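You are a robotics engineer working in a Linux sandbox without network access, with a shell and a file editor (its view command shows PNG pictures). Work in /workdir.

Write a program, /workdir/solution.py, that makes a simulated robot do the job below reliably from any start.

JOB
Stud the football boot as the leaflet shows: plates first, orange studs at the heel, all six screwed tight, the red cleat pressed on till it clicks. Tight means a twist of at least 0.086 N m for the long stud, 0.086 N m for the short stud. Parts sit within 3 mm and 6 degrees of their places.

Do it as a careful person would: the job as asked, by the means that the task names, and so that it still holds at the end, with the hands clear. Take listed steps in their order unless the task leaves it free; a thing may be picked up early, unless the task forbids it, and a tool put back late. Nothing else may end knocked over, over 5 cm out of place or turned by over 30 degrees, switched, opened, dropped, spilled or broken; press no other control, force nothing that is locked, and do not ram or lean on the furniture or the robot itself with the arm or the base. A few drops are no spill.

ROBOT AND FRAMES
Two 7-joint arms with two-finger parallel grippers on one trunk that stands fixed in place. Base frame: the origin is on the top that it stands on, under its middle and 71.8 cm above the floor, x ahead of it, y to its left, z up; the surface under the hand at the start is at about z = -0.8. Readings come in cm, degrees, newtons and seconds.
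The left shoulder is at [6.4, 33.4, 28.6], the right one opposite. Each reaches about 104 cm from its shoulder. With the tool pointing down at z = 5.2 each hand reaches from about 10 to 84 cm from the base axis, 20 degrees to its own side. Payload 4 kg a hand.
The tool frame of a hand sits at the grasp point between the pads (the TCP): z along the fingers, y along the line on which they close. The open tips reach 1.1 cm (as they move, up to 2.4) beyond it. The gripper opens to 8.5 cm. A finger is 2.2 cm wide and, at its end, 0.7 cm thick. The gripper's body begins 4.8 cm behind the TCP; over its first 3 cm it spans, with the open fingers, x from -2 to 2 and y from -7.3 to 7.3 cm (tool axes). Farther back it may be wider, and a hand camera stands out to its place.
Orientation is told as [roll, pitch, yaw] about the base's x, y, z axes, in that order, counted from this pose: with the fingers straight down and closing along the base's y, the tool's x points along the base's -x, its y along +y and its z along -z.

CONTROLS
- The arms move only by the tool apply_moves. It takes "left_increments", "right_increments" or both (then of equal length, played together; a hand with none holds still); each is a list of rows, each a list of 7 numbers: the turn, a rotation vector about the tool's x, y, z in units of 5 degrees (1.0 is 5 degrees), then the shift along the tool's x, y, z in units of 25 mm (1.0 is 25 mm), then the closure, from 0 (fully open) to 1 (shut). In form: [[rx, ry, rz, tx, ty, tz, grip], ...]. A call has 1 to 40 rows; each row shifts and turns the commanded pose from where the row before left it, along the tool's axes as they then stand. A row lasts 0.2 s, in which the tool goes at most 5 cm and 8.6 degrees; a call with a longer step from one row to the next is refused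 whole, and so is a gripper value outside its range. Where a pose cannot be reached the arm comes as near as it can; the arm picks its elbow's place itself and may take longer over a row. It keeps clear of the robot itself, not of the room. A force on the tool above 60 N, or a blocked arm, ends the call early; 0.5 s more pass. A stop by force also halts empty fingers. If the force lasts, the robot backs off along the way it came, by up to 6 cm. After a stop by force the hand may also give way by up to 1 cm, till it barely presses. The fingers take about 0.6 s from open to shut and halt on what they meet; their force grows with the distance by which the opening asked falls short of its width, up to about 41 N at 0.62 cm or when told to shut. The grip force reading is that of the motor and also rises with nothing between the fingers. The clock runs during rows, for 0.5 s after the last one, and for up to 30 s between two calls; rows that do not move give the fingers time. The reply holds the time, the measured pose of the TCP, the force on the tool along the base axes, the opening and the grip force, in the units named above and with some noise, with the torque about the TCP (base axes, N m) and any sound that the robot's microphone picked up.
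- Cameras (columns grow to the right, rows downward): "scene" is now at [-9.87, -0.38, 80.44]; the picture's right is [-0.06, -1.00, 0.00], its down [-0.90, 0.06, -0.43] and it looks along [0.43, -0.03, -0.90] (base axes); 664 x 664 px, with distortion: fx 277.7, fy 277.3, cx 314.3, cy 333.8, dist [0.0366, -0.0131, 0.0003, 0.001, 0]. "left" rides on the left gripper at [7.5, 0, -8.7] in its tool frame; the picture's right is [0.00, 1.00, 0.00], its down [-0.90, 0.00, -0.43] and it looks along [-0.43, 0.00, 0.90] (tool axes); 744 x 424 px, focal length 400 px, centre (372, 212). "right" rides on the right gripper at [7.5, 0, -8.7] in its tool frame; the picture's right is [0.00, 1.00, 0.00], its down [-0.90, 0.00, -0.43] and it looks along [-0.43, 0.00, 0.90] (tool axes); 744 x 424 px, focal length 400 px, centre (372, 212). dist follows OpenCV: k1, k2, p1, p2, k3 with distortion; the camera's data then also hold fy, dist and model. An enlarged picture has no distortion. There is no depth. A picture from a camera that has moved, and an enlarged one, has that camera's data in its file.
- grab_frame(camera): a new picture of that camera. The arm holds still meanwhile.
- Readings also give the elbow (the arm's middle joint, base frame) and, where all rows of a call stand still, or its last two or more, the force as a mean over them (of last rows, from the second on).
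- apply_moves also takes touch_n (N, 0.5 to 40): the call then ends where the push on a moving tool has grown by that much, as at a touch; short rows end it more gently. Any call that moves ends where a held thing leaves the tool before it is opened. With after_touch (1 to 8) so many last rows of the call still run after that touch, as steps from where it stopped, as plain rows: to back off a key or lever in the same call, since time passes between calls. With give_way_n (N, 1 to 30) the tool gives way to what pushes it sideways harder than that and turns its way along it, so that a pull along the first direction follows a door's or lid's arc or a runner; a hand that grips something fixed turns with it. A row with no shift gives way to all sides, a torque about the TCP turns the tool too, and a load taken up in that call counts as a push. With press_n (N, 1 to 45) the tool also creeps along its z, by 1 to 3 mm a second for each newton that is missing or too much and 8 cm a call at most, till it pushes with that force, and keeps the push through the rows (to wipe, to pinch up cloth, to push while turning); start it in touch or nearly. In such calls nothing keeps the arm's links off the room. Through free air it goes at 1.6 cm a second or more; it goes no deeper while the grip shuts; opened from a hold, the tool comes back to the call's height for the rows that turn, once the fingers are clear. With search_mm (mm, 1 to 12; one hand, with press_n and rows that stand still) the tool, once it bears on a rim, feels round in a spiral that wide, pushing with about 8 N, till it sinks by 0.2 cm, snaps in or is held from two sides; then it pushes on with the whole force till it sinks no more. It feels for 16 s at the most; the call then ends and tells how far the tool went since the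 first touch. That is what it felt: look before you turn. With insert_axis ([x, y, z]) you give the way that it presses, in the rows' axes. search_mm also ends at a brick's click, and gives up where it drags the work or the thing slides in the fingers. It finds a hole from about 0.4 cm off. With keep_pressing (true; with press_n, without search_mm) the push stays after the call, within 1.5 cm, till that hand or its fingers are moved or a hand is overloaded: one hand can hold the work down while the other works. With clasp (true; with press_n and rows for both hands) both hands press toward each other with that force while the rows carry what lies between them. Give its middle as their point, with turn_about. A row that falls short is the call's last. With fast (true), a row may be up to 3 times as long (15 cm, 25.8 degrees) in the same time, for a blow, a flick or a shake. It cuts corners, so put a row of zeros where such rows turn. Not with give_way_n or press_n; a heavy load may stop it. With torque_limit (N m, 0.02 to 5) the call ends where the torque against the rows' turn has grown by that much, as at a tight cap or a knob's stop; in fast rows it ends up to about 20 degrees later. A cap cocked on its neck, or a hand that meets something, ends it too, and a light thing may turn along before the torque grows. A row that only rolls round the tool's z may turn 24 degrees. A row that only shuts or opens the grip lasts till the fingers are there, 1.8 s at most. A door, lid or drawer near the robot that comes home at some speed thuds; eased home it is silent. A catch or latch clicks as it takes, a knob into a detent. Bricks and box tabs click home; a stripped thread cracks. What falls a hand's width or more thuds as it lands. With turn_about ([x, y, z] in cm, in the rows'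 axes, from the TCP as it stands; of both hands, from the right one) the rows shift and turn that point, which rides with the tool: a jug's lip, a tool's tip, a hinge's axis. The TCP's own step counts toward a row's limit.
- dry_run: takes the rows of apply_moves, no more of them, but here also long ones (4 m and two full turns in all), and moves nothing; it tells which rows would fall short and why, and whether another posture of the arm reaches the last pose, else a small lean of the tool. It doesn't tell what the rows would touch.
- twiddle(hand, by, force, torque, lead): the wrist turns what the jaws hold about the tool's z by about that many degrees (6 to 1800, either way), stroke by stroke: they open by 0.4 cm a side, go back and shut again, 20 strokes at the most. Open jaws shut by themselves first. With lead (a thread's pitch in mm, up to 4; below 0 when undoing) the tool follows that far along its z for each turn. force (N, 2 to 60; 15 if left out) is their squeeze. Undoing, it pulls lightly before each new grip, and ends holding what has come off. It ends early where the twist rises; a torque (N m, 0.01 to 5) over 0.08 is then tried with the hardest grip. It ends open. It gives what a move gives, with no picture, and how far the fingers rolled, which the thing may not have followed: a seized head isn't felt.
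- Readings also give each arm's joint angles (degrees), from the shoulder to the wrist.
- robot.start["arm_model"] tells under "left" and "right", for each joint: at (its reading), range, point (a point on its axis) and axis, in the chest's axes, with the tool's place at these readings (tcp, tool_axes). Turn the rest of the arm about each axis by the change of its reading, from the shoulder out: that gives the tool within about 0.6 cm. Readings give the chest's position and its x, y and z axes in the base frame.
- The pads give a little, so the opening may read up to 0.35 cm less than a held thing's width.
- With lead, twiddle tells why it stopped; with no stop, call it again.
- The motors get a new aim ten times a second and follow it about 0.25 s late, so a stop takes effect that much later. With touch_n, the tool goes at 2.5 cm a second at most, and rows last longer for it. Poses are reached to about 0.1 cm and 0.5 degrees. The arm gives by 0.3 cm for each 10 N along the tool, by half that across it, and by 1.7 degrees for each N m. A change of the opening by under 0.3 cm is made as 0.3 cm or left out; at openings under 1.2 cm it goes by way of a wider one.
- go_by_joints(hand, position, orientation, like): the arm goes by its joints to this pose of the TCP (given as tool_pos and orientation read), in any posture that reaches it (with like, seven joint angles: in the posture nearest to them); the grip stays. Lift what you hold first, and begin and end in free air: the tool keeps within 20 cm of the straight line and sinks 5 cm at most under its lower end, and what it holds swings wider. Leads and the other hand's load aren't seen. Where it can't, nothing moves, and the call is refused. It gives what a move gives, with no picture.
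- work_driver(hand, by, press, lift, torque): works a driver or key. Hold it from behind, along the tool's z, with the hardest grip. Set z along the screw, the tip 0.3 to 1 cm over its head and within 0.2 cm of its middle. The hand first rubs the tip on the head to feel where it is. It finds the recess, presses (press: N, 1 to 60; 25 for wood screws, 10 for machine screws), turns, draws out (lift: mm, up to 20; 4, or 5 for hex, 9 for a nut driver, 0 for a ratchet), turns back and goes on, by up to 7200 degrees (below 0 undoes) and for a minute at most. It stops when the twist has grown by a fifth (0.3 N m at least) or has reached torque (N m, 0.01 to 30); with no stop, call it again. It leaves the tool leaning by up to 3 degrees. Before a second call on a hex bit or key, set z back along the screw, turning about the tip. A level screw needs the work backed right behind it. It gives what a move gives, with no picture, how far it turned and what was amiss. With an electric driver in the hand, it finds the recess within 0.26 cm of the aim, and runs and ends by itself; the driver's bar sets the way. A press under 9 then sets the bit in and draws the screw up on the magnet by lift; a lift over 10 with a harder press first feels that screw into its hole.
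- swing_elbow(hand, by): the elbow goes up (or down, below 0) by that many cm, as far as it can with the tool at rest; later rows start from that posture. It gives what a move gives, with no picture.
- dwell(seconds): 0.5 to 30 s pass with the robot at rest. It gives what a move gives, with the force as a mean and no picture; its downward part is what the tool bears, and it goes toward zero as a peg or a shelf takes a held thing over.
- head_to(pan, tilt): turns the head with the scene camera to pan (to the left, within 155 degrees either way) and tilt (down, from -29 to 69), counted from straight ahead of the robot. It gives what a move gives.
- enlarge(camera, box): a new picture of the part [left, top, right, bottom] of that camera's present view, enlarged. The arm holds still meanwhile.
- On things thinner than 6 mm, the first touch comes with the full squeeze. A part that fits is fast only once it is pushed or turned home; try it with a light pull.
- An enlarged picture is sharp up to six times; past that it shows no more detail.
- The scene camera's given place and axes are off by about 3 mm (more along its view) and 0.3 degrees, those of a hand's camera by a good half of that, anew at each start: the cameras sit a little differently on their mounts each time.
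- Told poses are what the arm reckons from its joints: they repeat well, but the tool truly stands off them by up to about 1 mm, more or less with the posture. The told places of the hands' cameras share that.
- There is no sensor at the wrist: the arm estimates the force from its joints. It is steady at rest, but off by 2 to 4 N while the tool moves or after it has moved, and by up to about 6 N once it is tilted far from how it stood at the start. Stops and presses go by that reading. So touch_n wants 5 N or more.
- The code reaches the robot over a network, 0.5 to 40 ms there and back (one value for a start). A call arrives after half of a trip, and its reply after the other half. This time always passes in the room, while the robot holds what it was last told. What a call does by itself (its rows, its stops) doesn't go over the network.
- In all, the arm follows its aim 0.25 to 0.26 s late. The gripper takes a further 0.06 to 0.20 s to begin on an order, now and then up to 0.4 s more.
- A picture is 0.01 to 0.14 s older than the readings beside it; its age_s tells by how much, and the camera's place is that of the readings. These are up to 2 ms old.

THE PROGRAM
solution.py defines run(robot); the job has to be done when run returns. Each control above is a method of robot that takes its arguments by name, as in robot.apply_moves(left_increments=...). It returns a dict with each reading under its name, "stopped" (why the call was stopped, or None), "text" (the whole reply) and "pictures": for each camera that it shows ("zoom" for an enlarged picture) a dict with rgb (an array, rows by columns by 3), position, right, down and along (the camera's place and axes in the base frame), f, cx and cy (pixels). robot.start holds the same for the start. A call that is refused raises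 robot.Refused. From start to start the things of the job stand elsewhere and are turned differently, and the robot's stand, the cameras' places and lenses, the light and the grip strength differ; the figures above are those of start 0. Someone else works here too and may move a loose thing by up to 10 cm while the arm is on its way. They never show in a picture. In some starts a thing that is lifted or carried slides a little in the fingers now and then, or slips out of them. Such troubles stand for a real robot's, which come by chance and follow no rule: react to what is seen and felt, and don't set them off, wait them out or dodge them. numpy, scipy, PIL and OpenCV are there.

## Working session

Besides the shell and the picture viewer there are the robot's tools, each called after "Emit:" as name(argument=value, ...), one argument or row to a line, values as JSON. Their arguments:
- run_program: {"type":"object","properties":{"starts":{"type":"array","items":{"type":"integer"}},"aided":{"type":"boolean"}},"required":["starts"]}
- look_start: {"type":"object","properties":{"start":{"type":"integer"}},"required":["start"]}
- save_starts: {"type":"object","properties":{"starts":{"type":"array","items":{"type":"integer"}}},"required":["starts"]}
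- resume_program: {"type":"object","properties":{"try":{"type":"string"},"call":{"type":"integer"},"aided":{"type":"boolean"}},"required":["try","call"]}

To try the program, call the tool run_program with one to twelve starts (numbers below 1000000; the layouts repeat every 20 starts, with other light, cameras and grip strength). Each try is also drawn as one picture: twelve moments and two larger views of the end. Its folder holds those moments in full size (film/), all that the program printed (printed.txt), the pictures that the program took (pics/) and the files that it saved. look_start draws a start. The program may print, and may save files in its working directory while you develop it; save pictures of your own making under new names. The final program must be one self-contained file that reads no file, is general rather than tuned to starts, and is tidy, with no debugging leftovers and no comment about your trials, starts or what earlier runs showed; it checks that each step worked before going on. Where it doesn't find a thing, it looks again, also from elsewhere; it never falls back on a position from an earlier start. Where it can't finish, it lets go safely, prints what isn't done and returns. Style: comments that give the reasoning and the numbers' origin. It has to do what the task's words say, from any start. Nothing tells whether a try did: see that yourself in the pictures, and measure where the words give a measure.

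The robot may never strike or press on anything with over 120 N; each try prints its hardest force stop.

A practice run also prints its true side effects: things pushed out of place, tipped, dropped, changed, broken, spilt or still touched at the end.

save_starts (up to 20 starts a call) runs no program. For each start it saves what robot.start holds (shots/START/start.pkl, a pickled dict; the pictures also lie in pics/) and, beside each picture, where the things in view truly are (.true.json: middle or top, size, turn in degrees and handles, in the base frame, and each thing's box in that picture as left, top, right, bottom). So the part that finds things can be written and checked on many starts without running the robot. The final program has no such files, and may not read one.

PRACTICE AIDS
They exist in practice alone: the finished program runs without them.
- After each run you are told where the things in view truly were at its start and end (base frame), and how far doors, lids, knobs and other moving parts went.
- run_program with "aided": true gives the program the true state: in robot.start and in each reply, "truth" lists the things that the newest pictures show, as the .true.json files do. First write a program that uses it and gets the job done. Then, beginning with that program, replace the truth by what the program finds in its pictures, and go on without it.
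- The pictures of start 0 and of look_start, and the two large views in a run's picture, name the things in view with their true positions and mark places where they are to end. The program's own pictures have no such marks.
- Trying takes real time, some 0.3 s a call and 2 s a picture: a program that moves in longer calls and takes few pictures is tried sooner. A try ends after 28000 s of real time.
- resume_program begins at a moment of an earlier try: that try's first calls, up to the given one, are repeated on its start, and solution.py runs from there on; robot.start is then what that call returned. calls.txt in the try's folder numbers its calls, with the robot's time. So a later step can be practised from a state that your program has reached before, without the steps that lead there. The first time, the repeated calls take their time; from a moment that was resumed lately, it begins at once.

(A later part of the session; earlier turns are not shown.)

```bash
cd /workdir && cat src/f_scene.py src/d_things.py
```

```text
# ---------------------------------------------------------------- the table and what is on it

WORK_MIDDLE, WORK_SPAN = np.array([32.0, 0, 0]), (24, 50)   # what the hands can reach, either way
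ARCH = np.array([-3.8, 0, 0])   # a stretch of the sole that stays bare


class Site:
    """The place of one part in the boot's frame.

    filled: the part is there; fast: it has been screwed tight or has clicked; done: it has passed all checks.
    """

    def __init__(self, name, kind, at, plate=None):
        self.name, self.kind, self.at, self.plate = name, kind, np.array(at, float), plate
        self.tries = 0
        self.clear()

    def clear(self):
        self.filled = self.fast = self.done = False
        self.turned = 0.0

    @property
    def to_go(self):
        """How far a stud should still be above its seat, by the degrees that it has been turned."""
        return max(THREAD - self.turned * PITCH / 360, 0) if self.plate else 0

    @property
    def part(self):
        return Part(self.kind, np.eye(3), self.at + self.to_go * UP)


def leaflet_sites():
    """The leaflet's steps in its order: the plates, the cleat, the long studs, the short ones."""
    sites = [Site(plate.name, plate, (plate.x, 0, SEAT)) for plate in (GREEN, BLUE, BLACK)]
    sites.append(Site(CLEAT.name, CLEAT, (0, 0, SEAT)))
    for stud, plate in ((LONG, BLACK), (SHORT, BLUE), (SHORT, GREEN)):
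        sites += [Site(f"{which} {stud.name} on the {plate.name}", stud,
                       (plate.x, side * plate.half, SEAT + PLATE_THICKNESS), plate)
                  for which, side in (("first", -1), ("second", 1))]
    return sites


class Scene:
    """Where the boot, the leaflet, the two boards and the loose parts were last seen."""

    def __init__(self, robot):
        self.robot, self.sites = robot, leaflet_sites()
        self.table = -0.5       # near the robot's own stand, until a finger has felt the sole
        self.places = {}        # shape: x, y, z, heading
        self.loose = []         # (kind, spot) of the patches of colour that may be parts
        self.false = []         # (kind, spot) of those that were something else when seen from near
        self.plates = {}        # kind: the plate as last measured
        self.awkward = []       # a place for each time that a part could not be got
        self.mount, self.white, self.head, self.views = np.zeros(6), None, None, []

    @property
    def boot(self):
        return self.places[SOLE]

    def pose(self, shape):
        return turn(UP, self.places[shape][3]), self.places[shape][:3]

    def on_boot(self, points):
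        R, t = self.pose(SOLE)
        return points @ R.T + t

    def fitted(self):
        return [site.part for site in self.sites if site.filled]

    def pins(self):
        """As much of the posts and the peg as is still bare."""
        pins = [PEG] + [POST + [site.at[0], site.at[1], 0] for site in self.sites if site.plate]
        for part in self.fitted():
            if isinstance(part.kind, Plate):
                foot = [-np.inf, -np.inf, SEAT + PLATE_THICKNESS]
                pins = [np.maximum(pin, foot) if abs(pin[0, 0] - part.t[0]) < 1 else pin for pin in pins]
            else:
                pins = [pin for pin in pins if np.linalg.norm(pin[0] - part.t) > 1.5]
        return pins

    def blocks(self):
        """The blocks on the plates' board; the single one is on the boot's side."""
        if PLATE_BOARD not in self.places:
            return []
        R, t = self.pose(PLATE_BOARD)
        return placed([block * [1, np.sign((self.boot[:3] - t) @ R[:, 1]), 1] for block in BLOCKS], R, t)

    def clutter(self):
        """Ample room for the things that the job does not need, and which are not measured.

        Tall ones like the lamp stand to the left of the leaflet; shoes and tins lie beyond the plates' board.
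        """
        x, y = self.boot[:2]
        return box([x + 30, 120], [y + 8, 120], [-2, 43]), box([10, 120], [y + 32, 120], [-2, 11])

    def set_sole(self, z):
        change = z - SOLE_HEIGHT - self.table
        self.table += change
        self.places = {shape: x + [0, 0, change, 0] for shape, x in self.places.items()}

    def white_in(self, view):
        """The colour in which the view shows the white sole."""
        pixels = view.project(self.on_boot(box(np.arange(-5, 3.0), [-1, 1], [0])))
        return np.median(view.sample(view.smooth, pixels), axis=0)

    def turn_head(self, pan, tilt):
        self.robot.head_to(pan=pan, tilt=tilt)
        self.head = View(self.robot.grab_frame(camera="scene")["pictures"]["scene"])

    def look(self, at, across):
        middle, half = self.head.project(at), across / 2 * self.head.scale(at)
        middle = np.clip(middle, half, len(self.head.free) - half)
        window = np.round(np.r_[middle - half, middle + half]).astype(int).tolist()
        picture = self.robot.enlarge(camera="scene", box=window)["pictures"]["zoom"]
        return View(picture, self.mount, np.ones(3) if self.white is None else self.white)

    def find(self, view, shape, headings, step=0.7):
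        """Look for a large thing where it last was, then everywhere. Tells whether it was found."""
        z = self.table + (SOLE_HEIGHT if shape is SOLE else 0)
        searches = [(grid(at_height(WORK_MIDDLE, z), WORK_SPAN, step), headings)]
        if shape in self.places:
            last = self.places[shape]
            searches.insert(0, (grid(last, 2 * step, step), last[3] + np.array([-3, 0, 3])))
        best, most = None, 0
        for places, angles in searches:
            x, share = locate_upright(view, shape, places, angles, step)
            if share > most:
                best, most = x, share
            # The sole's outline is modelled more roughly than the straight edges of the others.
            if most > (0.5 if shape is SOLE else 0.68):
                break
        note("find", len(shape.points), best, most)  #DEV
        if most > 0.4:
            self.places[shape] = best
        return most > 0.4

    def survey(self):
        """Look over the table with the head; the arms must be out of the way."""
        large = {SOLE: range(0, 360, 4), LEAFLET: range(-60, 61, 2),
                 STUD_BOARD: range(0, 180, 3), PLATE_BOARD: range(0, 180, 3)}
        for pan, tilt in ((0, 62), (-20, 52), (20, 68)):
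            if pan or self.head is None:
                self.turn_head(pan, tilt)
            view = self.look(WORK_MIDDLE + [4, 0, 0], 118)
            for shape in list(large):
                if self.find(view, shape, large[shape]):
                    del large[shape]
                    view.paint(view.free, placed(shape.solids, *self.pose(shape)), 0, 2)
            if not large:
                break
        if SOLE in large:
            raise Trouble("the boot is not to be seen")
        if self.white is None:
            self.white = self.white_in(view)
        self.views = [self.look(WORK_MIDDLE + [0, y, 0], 58) for y in (-23, 23)]
        self.loose = []
        for view in self.views:
            self.spot_parts(view)

    def spot_parts(self, view):
        """Add what may be loose parts. The leaflet's drawings, the blue boot and fitted parts are none."""
        boot = self.pose(SOLE)
        covered = view.paint(np.zeros_like(view.free), placed(BOOT_BODY[:1], *boot))
        if LEAFLET in self.places:
            view.paint(covered, placed([LEAFLET_PRINT], *self.pose(LEAFLET)))
        view.paint(covered, placed(SOLE.solids, *boot), 0)
        for part in self.fitted():
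            view.paint(covered, placed(part.solids, *boot), 1, 0.5 * view.scale(boot[1]))
        view.free &= 1 - covered
        for kind in dict.fromkeys(site.kind for site in self.sites if not site.filled):
            pixels = [centroid(mask) for mask in patches(view, kind, self.table)]
            if kind is BLACK:
                pixels = self.dark_plates(view)
            for spot in (spot for pixel in pixels for spot in self.spots_at(view, pixel, kind)):
                known = [at for other, at in self.loose + self.false if other is kind]
                if (np.abs(spot - WORK_MIDDLE)[:2] < np.add(WORK_SPAN, 8)).all() \
                        and all(np.linalg.norm(spot - at) > 1.5 * kind.radius for at in known):
                    self.loose.append((kind, spot))

    def dark_plates(self, view):
        """The table's glare has the black plate's colour too, so that one is told by its outline."""
        rows, columns = view.free.shape
        middle = view.on_level([columns / 2, rows / 2], self.table + 1.5)
        places = plate_places(view, BLACK, grid(middle, 30, 0.25))
        for kind, spot in self.false:
            if kind is BLACK:
                places = places[np.linalg.norm(places - view.on_level(view.project(spot), middle[2]), axis=1) > 4]
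        if len(places) == 0:
            return []
        return [view.project(search_edges(view, BLACK.shape, places, range(0, 180, 6), 0.25)[:3] + 0.4 * UP)]

    def spots_at(self, view, pixel, kind):
        """Where a part seen at that pixel may have its middle: on the sole, on a board or on the table."""
        for shape in (SOLE, STUD_BOARD, PLATE_BOARD):
            if shape in self.places:
                R, t = self.pose(shape)
                top = shape.corners[:, 2].max()
                lift = BLOCK_HEIGHT if shape is PLATE_BOARD and isinstance(kind, Plate) else 0.5 * (shape is SOLE)
                spot = view.on_level(pixel, t[2] + top + lift + 0.5)
                outside = distance(shape.planes, [at_height((spot - t) @ R, top)])[0]
                if outside < (0.8 if shape is SOLE else 0.01):
                    yield spot
                if outside < 0.01:
                    return
        yield view.on_level(pixel, self.table + 0.7)

    def setbacks(self, spot):
        return sum(np.linalg.norm(spot - at) < 2 for at in self.awkward)

    def likely_spots(self, kind):
        """The spots that may be parts of that kind: those nearest to their board first, the awkward ones last."""
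        home = self.places.get(PLATE_BOARD if isinstance(kind, Plate) else STUD_BOARD, self.boot)[:3]
        return sorted((spot for other, spot in self.loose if other is kind),
                      key=lambda spot: 20 * self.setbacks(spot) + np.linalg.norm(spot - home))

    def grounded(self, part):
        """Pictures from above tell a part's height to 0.3 cm only; what it lies on tells it better."""
        levels = self.table + np.array([0, BOARD_HEIGHT, BOARD_HEIGHT + BLOCK_HEIGHT, SOLE_HEIGHT])
        gap = min(levels - part.bottom, key=abs)
        return part.shifted(gap * UP) if abs(gap) < 0.4 else part

    def single_out(self, spot, part):
        """Take a measured part off the list of things in the way.

        The head's camera is off by some millimetres, but by the same for the part as for its
        surroundings: shifting those along tells how much room there truly is beside it.
        """
        body = [planes_of(np.vstack([solid + z * UP for solid in part.solids for z in (-2, 2)]))]
        self.loose = [(kind, at) for kind, at in self.loose if at is not spot and distance(body, [at])[0] > 0.6]
        if isinstance(part.kind, Plate):
            self.plates[part.kind] = part
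            return      # glare may hide one end of it from the head
        view = max(self.views, key=lambda view: cv2.countNonZero(part.mask(view)))
        seen = view.coloured(part.kind.colour) & view.paint(np.zeros_like(view.free), part.solids, 1, view.scale(spot))
        expected = part.mask(view)
        if not 0.4 < cv2.countNonZero(seen) / (cv2.countNonZero(expected) + 1) < 1.6:
            return
        shift = view.on_level(centroid(expected), part.middle[2]) - view.on_level(centroid(seen), part.middle[2])
        note("head shift", shift)  #DEV
        self.places = {shape: x if shape is SOLE else x + np.r_[shift, 0] for shape, x in self.places.items()}
        self.loose = [(kind, at + shift) for kind, at in self.loose]

    def loose_solids(self, kind, spot):
        """The room that a loose part takes up. A plate that has not been measured may be turned any way."""
        if kind in self.plates and np.linalg.norm((self.plates[kind].middle - spot)[:2]) < 1.5:
            return self.plates[kind].solids
        return [lathe([(kind.radius + 0.2, -0.5), (kind.radius + 0.2, kind.height - 0.3)], 8) + spot]

    def sight_boot(self, view, lift=0.0, doubt=FIXED):
        """The boot's place as a near view shows it, taking it to be higher by lift, give or take doubt; and the share."""
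        parts = [solid for site in self.sites if site.done for solid in site.part.solids]
        whole = Shape(SOLE.solids[:2] + self.pins() + parts, spacing=0.15)
        x = search_edges(view, whole, grid(self.boot, 1.5, 0.15) + lift * UP, self.boot[3] + np.arange(-4, 5), 0.15)
        x, shares = fit_edges([(view, whole, upright)], x, [0.3, 0.3, doubt, 1], [0.2, 0.15, 0.1, 0.08])
        return x, np.nan_to_num(shares[0])

    def pin_boot(self, view, sole):
        """Fix the boot's place from near, given the sole's height. Tells whether that worked.

        The fitted parts have some play and the sole's edge is rounded, so the bare posts have the last word.
        """
        self.set_sole(sole)
        (x, share), pins = self.sight_boot(view), self.pins()
        rough = x  #DEV
        if pins:
            x, _ = fit_edges([(view, Shape(pins, spacing=0.08), upright)], x, [0.04, 0.04, FIXED, 0.1], [0.08, 0.06])
        note("pin", x, x - self.boot, x - rough, share)  #DEV
        if share > 0.45:
            self.places[SOLE] = x
        return share > 0.45

    def obstacles(self):
        return Obstacles(self)


# ---------------------------------------------------------------- the things, measured in cm

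def slab(outline, bottom, top):
    """Corners of a flat solid from the (x, half width) pairs of its outline."""
    return np.array([[x, side * y, z] for x, y in outline for side in (-1, 1) for z in (bottom, top)])


def placed(solids, R, t):
    return [solid @ R.T + t for solid in solids]


# The boot's frame has its origin on the sole at the cleat's peg, and x toward the toe.
SOLE_HEIGHT = 14.93
SEAT = 0.12     # plates and cleat sit this much above the bare sole
POST_HEIGHT = 1.1
PEG_HEIGHT = 0.6
PLATE_THICKNESS = 0.3
PITCH = 0.08    # of the studs' M5 thread
THREAD = 0.5    # a stud slips over its post till it is this far above the plate; the rest is thread
BEAD = 0.15     # the cleat slips over its peg till it is this far above the sole; the rest needs a push
RIB_HEIGHT = 1.1
SOLE = Shape([
    slab([(-10.54, 1.19), (-9.84, 2.48), (-9.4, 2.73), (-7.3, 3.07), (-1.72, 2.48), (0, 1)], -0.05, 0),
    slab([(-3, 1), (-1.72, 2.48), (3.13, 3.88), (6.15, 3.86), (11.1, 3.06), (12.72, 1.27)], -0.05, 0),
    slab([(-11.2, 0.5), (-10.5, 1.9), (-9, 2.8), (-6, 3), (0, 2.95)], -1.1, -0.5),
    slab([(-1, 2.8), (5, 4.35), (8, 4.55), (10.5, 4.1), (12.5, 2.8), (13.7, 0.9)], -1.1, -0.5),
], spacing=0.4)
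POST = lathe([(0.25, 0), (0.25, POST_HEIGHT - 0.1), (0.15, POST_HEIGHT)], 16)
PEG = lathe([(0.4, PEG_HEIGHT - 0.14), (0.4, PEG_HEIGHT - 0.09), (0.3, PEG_HEIGHT)], 16)
# Under the sole: the upper, the stand's column and its base.
BOOT_BODY = [np.vstack([slab([(-11.2, 1.5), (-9, 3), (5, 4.5), (10.5, 4.3), (13.7, 1.8)], -3.5, -0.1),
                        slab([(-10, 2.5), (0, 2.5)], -9, -8)]),
             lathe([(2.9, -SOLE_HEIGHT), (2.9, -8)], 12) + [-6, 0, 0],
             box([-9, 11], [-6, 6], [-SOLE_HEIGHT, 1.2 - SOLE_HEIGHT])]
# An A3 sheet that leans back by 29 degrees; the origin is the middle of its foot.
LEAFLET = Shape([[[x, y, z] for x, z in ((0, 0), (14.8, 26.4), (14.9, 26.3)) for y in (-21, 21)]],
                spacing=1.0)
LEAFLET_PRINT = np.array([[x, y, z] for x, z in ((1.1, 2), (14.8, 26.4)) for y in (-21, 21)])
LEAFLET_BODY = np.vstack([LEAFLET.corners, box([19.3], [-21, 21], [0])])
BOARD_HEIGHT = 0.8
BLOCK_HEIGHT = 1.2      # the plates lie ready on blocks on their board
BLOCKS = [box([-1.65, 1.65], [-0.85, 0.85], [0, BLOCK_HEIGHT - 0.05]) + [x, y, BOARD_HEIGHT]
          for x, y in ((0, 4), (-5, -4), (5, -4))]
STUD_BOARD = Shape([box([-10, 10], [-9.5, 9.5], [0, BOARD_HEIGHT])], spacing=0.6)
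PLATE_BOARD = Shape([box([-10, 10], [-7.5, 7.5], [0, BOARD_HEIGHT])], spacing=0.6)


# Spun by `spin` from closing along a part's y, the jaws find it `width` wide between the heights in `band`.
Grip = collections.namedtuple("Grip", "spin width band")


class Kind:
    """A sort of part. Its frame has the origin under its middle.

    colour picks its pixels, see View.coloured; the limits lie halfway between the parts'
    colours and those of wood and table. rests gives the tilts at which it can lie, and for each
    how far off it may be let go: well short of where its middle would tip over an edge.
    """

    spins = range(0, 360, 15)       # the turns about its axis that leave it the same to the jaws

    def __init__(self, name, colour, shape, grips, rests):
        self.name, self.colour, self.shape, self.grips, self.rests = name, colour, shape, grips, rests
        self.height = shape.corners[:, 2].max()
        self.radius = np.linalg.norm(shape.corners[:, :2], axis=1).max()


class Plate(Kind):
    """A plate with holes at y = +-half and a rib between them; it belongs at x on the sole."""

    spins = 0, 180

    def __init__(self, name, colour, x, half):
        self.x, self.half = x, half
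        solids = [box([-1.3, 1.3], [-half - 1, half + 1], [0, PLATE_THICKNESS]),
                  box([-1.3, 1.3], [-0.37, 0.37], [PLATE_THICKNESS, RIB_HEIGHT])]
        holes = [(np.array([0, y, z]), 0.33, up) for y in (-half, half) for z, up in ((0, -1), (PLATE_THICKNESS, 1))]
        grips = Grip(0, 0.8, (PLATE_THICKNESS, RIB_HEIGHT)), Grip(90, 2.6, (0, RIB_HEIGHT))
        super().__init__(name, colour, Shape(solids, holes), grips, {0: 70, 180: 15})


class Stud(Kind):
    """A coloured hexagon with rounded corners under a bare metal cone."""

    def __init__(self, name, colour, collar, height):
        ring = [min(0.9, 0.83 / np.cos(np.radians(wrap(a, 60)))) * level(a)
                for corner in range(30, 360, 60) for a in (corner - 8, corner, corner + 8)]
        solids = [np.vstack([ring, ring + collar * UP]), lathe([(0.8, collar), (0.53, height)])]
        shape = Shape(solids, [(np.zeros(3), 0.3, -1)], spacing=0.1)
        super().__init__(name, colour, shape, [Grip(0, 1.7, (0, collar))], {0: 30, 90: 10, 115: 20})


class Lump(Kind):
    """A part just as it lies, to be pinched from any side and moved to where there is more room."""

    spins = 0, 180

    def __init__(self, kind, solids):
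        shape = Shape(solids)
        band = tuple(shape.corners[:, 2].max() * np.array([0.25, 0.75]))
        grips = [Grip(spin, round(2 * np.abs(shape.corners @ level(spin + 90)).max(), 1), band)
                 for spin in range(0, 180, 15)]
        super().__init__(kind.name, kind.colour, shape, [grip for grip in grips if grip.width < 4], {0: 10})


GREEN = Plate("green plate", lambda u, v, grey: (u < -0.22) & (v > 0) & (v < -1.1 * u), 10.0, 2.1)
BLUE = Plate("blue plate", lambda u, v, grey: (u < -0.1) & (v < -0.15), 4.4, 2.7)
BLACK = Plate("black plate", lambda u, v, grey: (abs(u) < 0.09) & (abs(v) < 0.13) & (grey < 135), -7.6, 1.95)
CLEAT = Kind("red cleat",
             lambda u, v, grey: (u > np.minimum(0.6, 0.95 - grey / 250)) & (v > -0.03) & (v < 0.7 * u - 0.05),
             Shape([lathe([(1.1, 0), (1.1, 0.85), (0.55, 1.6)], 32)], [(np.zeros(3), 0.42, -1)]),
             [Grip(0, 2.2, (0, 0.85))], {0: 45, 126: 7})
LONG = Stud("long stud", lambda u, v, grey: (v > 0.5) & (u > 0.2 + 0.14 * v) & (u < 0.45 + 0.3 * v), 1.2, 2.0)
SHORT = Stud("short stud", lambda u, v, grey: (v > 0.38 + u) & (u > 0) & (u < 0.17 + 0.15 * v), 0.84, 1.5)
```

```bash
cd /workdir && cat src/g_plan.py; cat src/x_log.py
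```

```text
# ---------------------------------------------------------------- planning grasps

# The head's pole with its foot, and the feet of the arms.
ROBOT_BODY = [box([-8, 8], [-5, 5], [0, 16]), box([-14, 3], [-4, 4], [0, 90])] \
    + [lathe([(6.5, 0), (6.5, 36)], 8) + [6.4, y, 0] for y in (-33.4, 33.4)]
FOREARM = 7.0   # its radius, with some room


class Obstacles:
    """What a hand has to keep clear of. It may come close to the floors, on which the parts lie."""

    def __init__(self, scene):
        self.table = scene.table
        boards = [placed([shape.solids[0] * [1.01, 1.01, 1]], *scene.pose(shape))[0]
                  for shape in (STUD_BOARD, PLATE_BOARD) if shape in scene.places]
        boot = placed(BOOT_BODY + [solid for part in scene.fitted() for solid in part.solids]
                      + [bounds(pin) for pin in scene.pins()], *scene.pose(SOLE))
        things = [bounds(solid) if len(solid) > 40 else solid for solid in boot]
        if LEAFLET in scene.places:
            things += placed([LEAFLET_BODY], *scene.pose(LEAFLET))
        parts = [solid for kind, spot in scene.loose for solid in scene.loose_solids(kind, spot)]
        tall, low = scene.clutter()
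        self.floors, self.large, parts, self.clutter = ([planes_of(solid) for solid in solids] for solids in (
            boards + scene.blocks(), things + ROBOT_BODY + [tall], parts, [low]))
        self.things = self.large + parts

    def room(self, p, R, opening):
        """The hand's least distance from the floors and from the things."""
        points = hand_points(opening) @ R.T + p
        floor = min([points[:, 2].min() - self.table] + [distance([planes], points).min() for planes in self.floors])
        return floor, distance(self.things, points).min() if floor > -0.1 else 0

    def way_in(self, p, R, opening):
        """The same all along the way down to the pose, and that way.

        It is straight, unless slanting half as much as the fingers gives more room, as under the boot.
        """
        floor, room = self.room(p, R, opening)
        points, best, most = hand_points(opening) @ R.T + p, UP, 0
        for way, margin in ((UP, 0), ((UP - R[:, 2]) / (1 - R[2, 2]), 0.1)):
            least = min(room, 1.5) if margin else room
            for height in (2, 4, 7, 10, 13, 16, 19):
                if least > most + margin:
                    least = min(least, distance(self.things, points + height * way).min())
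            if least > most + margin:
                best, most = way, least
        return floor, most, best

    def is_cluttered(self, p, R, opening):
        return distance(self.clutter, hand_points(opening) @ R.T + p).min() < 0

    def posture(self, hand, p, R, way=UP):
        """The posture for a pose, if the arm can come down to it with its forearm clear."""
        q = hand.chain.posture(p, R)
        if hand.chain.lifted(q, p, R, CRUISE, way) is None:
            return None
        joints = hand.chain.forward(q)[2]
        return q if distance(self.things, np.linspace(joints[3], joints[5], 10)).min() > FOREARM else None

    def in_sight(self, spot, eye):
        line = spot + np.outer(np.arange(3, 30, 0.5), unit(eye - spot))
        return distance(self.large, line).min() > 1.2


def bounds(solid):
    return box(*zip(solid.min(0), solid.max(0)))


# Leaning so that the camera goes low, the hand meets the table at 47 degrees. The other way it does so
# at 69, but past 40 the arm finds room in few places.
LEAN, FAR_LEAN = 40, 60


class Hold:
    """A way to hold a part: the tool's pose in its frame, before any spin about the part's axis.

    The fingers lean by `lean` about the closing line, and the band that they press lies `offset`
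    beside the pads' middle. In a direct hold, which puts the part on the boot, their tips end
    0.1 cm above the band's foot. In any other they reach `depth` past its middle, and the hand first
    sets the part down, leaning by set_lean, so that it comes to lie at the tilt `rest`.
    """

    def __init__(self, kind, grip, lean, offset, depth=None, rest=0, set_lean=0):
        self.grip, self.lean, self.rest, self.set_lean, self.direct = grip, lean, rest, set_lean, depth is None
        self.R = turn(UP, grip.spin) @ leaning(lean)
        self.t = np.mean(grip.band) * UP + self.R @ [offset, 0, (depth or 0) - TIP]
        fingers = np.vstack(placed(finger_solids(grip.width), self.R, self.t))
        if self.direct:
            self.t[2] += grip.band[0] + 0.1 - fingers[:, 2].min()
            self.worth = 20 - abs(lean) / 10 - grip.spin / 90
            return
        band = box(np.linspace(-0.33, 0.33, 5), [0], np.linspace(*grip.band, 9)) @ turn(UP, -grip.spin)
        x, _, z = ((band - self.t) @ self.R).T
        # The pads' faces end 0.08 cm short of the tips, in corners rounded by 0.32; 0.07 are left for errors.
        inside = np.hypot(np.maximum(abs(x) - 0.78, 0), np.maximum(z - TIP + 0.4, 0)) < 0.25
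        covered = inside.mean() * np.ptp(grip.band)
        tipping = abs(wrap(lean - rest - set_lean)) / kind.rests[abs(rest)]
        up = (leaning(set_lean) @ self.R.T)[2]
        lowest = (hand_points(grip.width) @ leaning(set_lean)[2]).min() + self.t @ up
        self.drop = max((kind.shape.corners @ up).min() - lowest + 0.04, 0)
        self.worth = (8 - abs(rest) / 11 + 8 * min(covered, 0.55) - 5 * tipping - 5 * self.drop
                      - abs(set_lean) / 60 - 4 * (abs(set_lean) > LEAN) - abs(offset))
        # Beside a rib, the fingers have to stay above the plate.
        if covered < 0.25 or self.drop > 0.45 or grip.band[0] and fingers[:, 2].min() < grip.band[0] + 0.05:
            self.worth = -np.inf


@functools.lru_cache(maxsize=None)
def holds_of(kind):
    """The usable holds, best first. A leaning pad holds with its lower corner."""
    holds = [Hold(kind, grip, lean, np.clip(lean / 40, -0.5, 0.5))
             for grip in kind.grips for lean in range(-30, 31, 10)]
    for lean, tilt in itertools.product(range(-180, 180, 10), kind.rests):
        rest = tilt * np.sign(lean + 0.5)
        for set_lean in {np.clip(lean - rest, *span) for span in ((-LEAN, LEAN), (10 - FAR_LEAN, FAR_LEAN))}:
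            if abs(lean - rest - set_lean) <= kind.rests[tilt]:
                holds += [Hold(kind, grip, lean, offset, depth, rest, set_lean) for grip in kind.grips
                          for offset in (0, -0.4, 0.4, -0.7, 0.7) for depth in (0.65, 0.45, 0.3, 0.15)]
    return sorted((hold for hold in holds if hold.worth > -np.inf), key=lambda hold: -hold.worth)


class Grasp:
    """A hold on a part as it lies, spun about the part's axis, with the jaws `play` wider than the part.

    The planner adds the hand, its way down, and release: the pose and the way for putting the part down again.
    """

    def __init__(self, part, hold, spin, play):
        self.part, self.hold = part, hold
        self.hand = self.way = self.release = self.worth = None
        self.width, self.opening = hold.grip.width, hold.grip.width + play
        frame = part.R
        if not isinstance(part.kind, Plate):
            # Count the spin from a level closing line, which meets a lying stud's flats squarely.
            y = unit(np.cross(UP, frame[:, 2])) if 1 < part.tilt < 179 else frame[:, 1]
            frame = np.c_[np.cross(y, frame[:, 2]), y, frame[:, 2]]
        self.frame = frame @ turn(UP, spin)
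        self.p, self.R = part.t + self.frame @ hold.t, self.frame @ hold.R
        self.lean = np.degrees(np.arccos(np.clip(-self.R[2, 2], -1, 1)))


def all_choices(kind):
    """Every (hold, spin, play), the best holds first."""
    holds = [hold for hold in holds_of(kind) if not (hold.direct and isinstance(kind, Lump))]
    return itertools.product(holds, kind.spins, (1.0, 0.55))


def onward_choices(part):
    """For a part that lies free: at each lean the best (hold, spin, play) that gets it a step further."""
    choices = {}
    for hold, spin in itertools.product(holds_of(part.kind), (0, 180)):
        key = hold.grip, hold.lean, hold.set_lean, spin
        if key not in choices and (hold.direct or abs(hold.rest) < part.tilt - 1):
            grasp = Grasp(part, hold, spin, 1.0)
            if (hand_points(grasp.opening) @ grasp.R[2]).min() + grasp.p[2] > part.bottom + 0.05:
                choices[key] = hold, spin, 1.0
    return list(choices.values())


def strain(hand, q):
    """A mark against postures near the joints' limits, or with the elbow or wrist turned aside."""
    return max(12 - hand.chain.slack(q), 0) / 4 + abs(q[2]) / 30 + abs(q[4]) / 150 + abs(q[6]) / 400


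def nearer_first(hands, spot):
    return sorted(hands, key=lambda hand: hand.reach(spot))


class Planner:
    """Chooses how to take a part. liking(hand, grasp) adds to a grasp's worth."""

    def __init__(self, scene, hands, liking):
        self.scene, self.obstacles, self.hands, self.liking = scene, scene.obstacles(), hands, liking
        self.dead_ends = set()      # (hand, set_lean, rest) for which there is no place to set the part down

    def plan(self, part):
        """The best grasp that leads on, or None."""
        for _ in range(8):
            grasp = self.best_grasp(part, all_choices(part.kind))
            if grasp is None or grasp.hold.direct:
                return grasp
            grasp.release = self.best_release(grasp)
            if grasp.release:
                return grasp
            self.dead_ends.add((grasp.hand, grasp.hold.set_lean, grasp.hold.rest))
        return None

    def best_grasp(self, part, choices, most=-np.inf):
        """The best grasp that one of the hands can get at, or None if none is worth more than `most`."""
        best, postures = None, {}
        for hold, spin, play in choices:
            if hold.worth <= most:
                break
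            grasp = Grasp(part, hold, spin, play)
            worth = hold.worth - grasp.lean / 60 - 2 * abs(grasp.R[2, 1]) - 3 * (1 - play)
            if grasp.lean > FAR_LEAN + 2 or abs(grasp.R[2, 1]) > 0.6 or worth <= most:
                continue
            floor, room, grasp.way = self.obstacles.way_in(grasp.p, grasp.R, grasp.opening)
            if floor < (-0.1 if hold.direct and part.tilt < 1 else 0) or room < 0.1:
                continue
            grasp.release = grasp.p, grasp.R, grasp.way
            worth -= 15 * max(0.08 - floor, 0) + max(2 - room, 0) + 8 * max(0.5 - room, 0)
            worth -= 4 * self.obstacles.is_cluttered(grasp.p, grasp.R, grasp.opening)
            # The farther hand has to work close by the other arm.
            for hand, mark in zip(nearer_first(self.hands, part.t), (0, 6)):
                if worth - mark <= most or (hand, hold.set_lean, hold.rest) in self.dead_ends:
                    continue
                key = hand, hold.grip, hold.lean, spin, grasp.way is UP
                if key not in postures:
                    postures[key] = self.obstacles.posture(hand, *grasp.release)
                if postures[key] is not None:
                    total = worth - mark - strain(hand, postures[key]) + self.liking(hand, grasp)
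                    if total > most:
                        best, most, grasp.hand, grasp.worth = grasp, total, hand, total
        return best

    def free_spots(self):
        """Places to set a part down: on the bare table along the boot, on the stud board and around it."""
        scene = self.scene
        spots = list(scene.on_boot(box([-6, -2, 2, 6, 10], [-13, 13], [-SOLE_HEIGHT])))
        if STUD_BOARD in scene.places:
            around = [spot for spot in grid(np.zeros(3), 14, 4) if np.abs(spot).max() > 13]
            spots += placed([*grid(BOARD_HEIGHT * UP, 6, 3), *around], *scene.pose(STUD_BOARD))
        return np.array(spots)

    def best_release(self, grasp):
        """The tool's pose and way that set the held part down where it can be taken better, or None."""
        obstacles, hand, hold, kind = self.obstacles, grasp.hand, grasp.hold, grasp.part.kind
        spots, options = self.free_spots(), []
        for spot, free in zip(spots, distance(obstacles.things, spots + UP)):
            for heading in range(0, 360, 20) if free > kind.radius + 1.2 else ():
                R = turn(UP, heading) @ leaning(hold.set_lean)
                part = Part(kind, R @ hold.R.T, spot).lying_at(spot + hold.drop * UP)
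                p = part.t + part.R @ hold.t
                floor, room, way = obstacles.way_in(p, R, grasp.width + 1.5)
                q = obstacles.posture(hand, p, R, way) if floor > -0.05 and room > 0.7 else None
                if q is not None and not obstacles.is_cluttered(p, R, grasp.width + 1.5):
                    resting = Part(kind, turn(UP, heading) @ leaning(hold.lean - hold.rest) @ hold.R.T, spot)
                    worth = min(room, 3) + min(free, 4) / 2 - strain(hand, q) + 3 * (spot[2] - self.scene.table)
                    options.append((worth, (p, R, way), resting.lying_at(spot)))
        best, most, choices = None, -np.inf, None
        for worth, release, resting in sorted(options, key=lambda option: -option[0]):
            choices = choices or onward_choices(resting)
            then = self.best_grasp(resting, choices, most - worth)
            if then:
                best, most = release, worth + then.worth
        return best

    def ways_out(self, part):
        """Level shifts of 7 cm, first those in which the part scrapes least and ends farthest from other things."""
        things, floors = self.obstacles.things, self.obstacles.floors
        edges = np.maximum(part.kind.shape.points @ part.R.T + part.t, [-np.inf, -np.inf, part.bottom + 0.4])

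        def freedom(shift):
            gaps = [min(distance(things + floors, edges + s * shift).min(), 0.2) for s in np.linspace(0.2, 1, 5)]
            return 5 * sum(gaps) + distance(things, [part.middle + shift])[0]

        return sorted((7 * level(heading) for heading in range(0, 360, 10)), key=freedom, reverse=True)

    def best_drag(self, part):
        """A hand, its pose and way with the shut fingers on the part, and the shift that draws it out; or None."""
        obstacles, options = self.obstacles, []
        edges = part.kind.shape.points @ part.R.T + part.t
        for aside in (0, -1.8, 1.8) if isinstance(part.kind, Plate) else (0,):
            spot = part.middle + aside * part.R[:, 1]
            spot[2] = edges[np.linalg.norm((edges - spot)[:, :2], axis=1) < 1.35, 2].max()
            for heading, lean in itertools.product(range(0, 360, 20), range(-LEAN, LEAN + 1, 20)):
                R = turn(UP, heading) @ leaning(lean)
                p = spot - R @ [0.9 * np.sign(lean), 0, TIP]
                floor, room, way = obstacles.way_in(p, R, 0.0)
                if floor > 0.1 and room > 0.3:
                    options.append((min(room, 1.5) + min(floor, 0.5) - abs(aside) / 2 - abs(lean) / 40, p, R, way))
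        options.sort(key=lambda option: -option[0])
        for hand, shift, (_, p, R, way) in itertools.product(
                nearer_first(self.hands, part.t), self.ways_out(part)[:6], options[:30]):
            if all(obstacles.room(p + shift * s + way * height, R, 0.0)[1] > 0.3
                   for s, height in ((0.5, 0), (1, 0), (1, 5), (1, 10), (1, 16))) \
                    and all(obstacles.posture(hand, at, R, way) is not None for at in (p, p + shift)):
                return hand, p, R, way, shift
        return None


import pickle, time, traceback
np.set_printoptions(precision=2,suppress=True,linewidth=250)
LOG=[]; TAG=['']; NOTES=[]; CALLS=[]; NOW=[0,0]
def note(*a):
    NOTES.append('%d %.0fs '%tuple(NOW)+' '.join(str(round(float(x),2)) if isinstance(x,(float,np.floating)) else ' '.join(str(x).replace('np.float64','').replace('array','').split()) for x in a))
class Spy:
    """Records pictures with poses for offline work."""
    def __init__(s,robot): s._r=robot; s.start=robot.start; s.Refused=robot.Refused; s.last=robot.start; s.truth=robot.start.get('truth'); s.n=0
    def near(s,p):
        if not s.truth: return ''
        t=min(s.truth,key=lambda t:np.linalg.norm(t['centre']-p)); return '%s %s y%s t%s'%(t['name'][:5],t['centre'],t.get('yaw'),t.get('tilt'))
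    def __getattr__(s,name):
        f=getattr(s._r,name)
        def g(**kw):
            try: r=f(**kw)
            except s.Refused as e:
                note('REFUSED',name,e); raise
            s.n+=1
            if r.get('truth'): s.truth=r['truth']
            if name in('grab_frame','enlarge'):
                pic=dict(list(r['pictures'].values())[0]); pic['rgb']=cv2.imencode('.png',np.asarray(pic['rgb']))[1]
                LOG.append(dict(tag=TAG[0],n=s.n,cam=kw['camera'],pic=pic,truth=r.get('truth'),read={k:v for k,v in s.last.items() if k.startswith(('left','right','clock'))}))
                CALLS.append('%d %s %s %s'%(s.n,name,kw['camera'],TAG[0]))
            else:
                s.last=r; h=kw.get('hand') or ('left' if 'left_increments' in kw else 'right')
                extra=[l[:330] for l in r['text'].split('\n') if not l.startswith(('left_','right_','chest','head','clock')) and 'joints allow' not in l]
                extra=['touch' if "as much as was asked" in l else l for l in extra if 'stops so far' not in l]
                CALLS.append(' '.join(map(str,[s.n,r['clock'],name[:5],h[0],len(kw.get(h+'_increments',[])),{k:v for k,v in kw.items() if k.endswith(('_n','_mm'))} or '',r[h+'_tool_pos'],r[h+'_orientation'],'F',r[h+'_force'],'T',r[h+'_wrist_torque'][2],'g',r[h+'_finger_gap'],r[h+'_gripper_force'],'q',np.round(r[h+'_joint angles']).astype(int).tolist(),s.near(np.array(r[h+'_tool_pos'])-[0,0,2]),extra or ''])).replace(', ',','))
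                if [e for e in extra if e!='touch']: NOW[0]=s.n; note('TEXT',extra)
            NOW[:]=s.n,s.last['clock']
            return r
        return g
_run=run
STATES={}; STATE=None
SH=[SOLE,LEAFLET,STUD_BOARD,PLATE_BOARD]
def save_state(J):
    sc=J.scene
    STATES[J.robot.n]=pickle.dumps(dict(n=J.robot.n,hands=[{k:getattr(h,k) for k in('mount','white','aim_p','aim_R','opening','sole')} for h in J.hands],
      scene={k:getattr(sc,k) for k in('table','mount','white')},places={SH.index(k):v for k,v in sc.places.items()},
      sites=[{k:getattr(s,k) for k in('filled','fast','done','turned','tries')} for s in sc.sites]))
_prep=Job.prepare
def prep(J):
    if not STATE: return _prep(J)
    import base64
    d=pickle.loads(base64.b64decode(STATE)); J.robot.n=d['n']
    for h,v in zip(J.hands,d['hands']): vars(h).update(v)
    for h,v in zip(J.scene.sites,d['sites']): vars(h).update(v)
    vars(J.scene).update(d['scene']); J.scene.places={SH[k]:v for k,v in d['places'].items()}
Job.prepare=prep
def saving(f):
    def g(J,*a):
        save_state(J); note('STATE',f.__name__); return f(J,*a)
    return g
Job.fit=saving(Job.fit); Job.is_on=saving(Job.is_on)
def run(robot):
    robot=Spy(robot); t0=time.time()
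    try: _run(robot)
    except Exception: print('\n'.join(l for l in traceback.format_exc().split('\n') if '^^' not in l)[-450:])
    st={k:v for k,v in robot.start.items() if k!='pictures'}
    pickle.dump(dict(start=st,log=LOG),open('log.pkl','wb'))
    pickle.dump(STATES,open('states.pkl','wb'))
    open('notes.txt','w').write('\n'.join(NOTES)+'\n'); open('trace.txt','w').write('\n'.join(CALLS)+'\n')
    print('clock',robot.last['clock'],'real',round(time.time()-t0),'cpu',round(time.process_time()))
```

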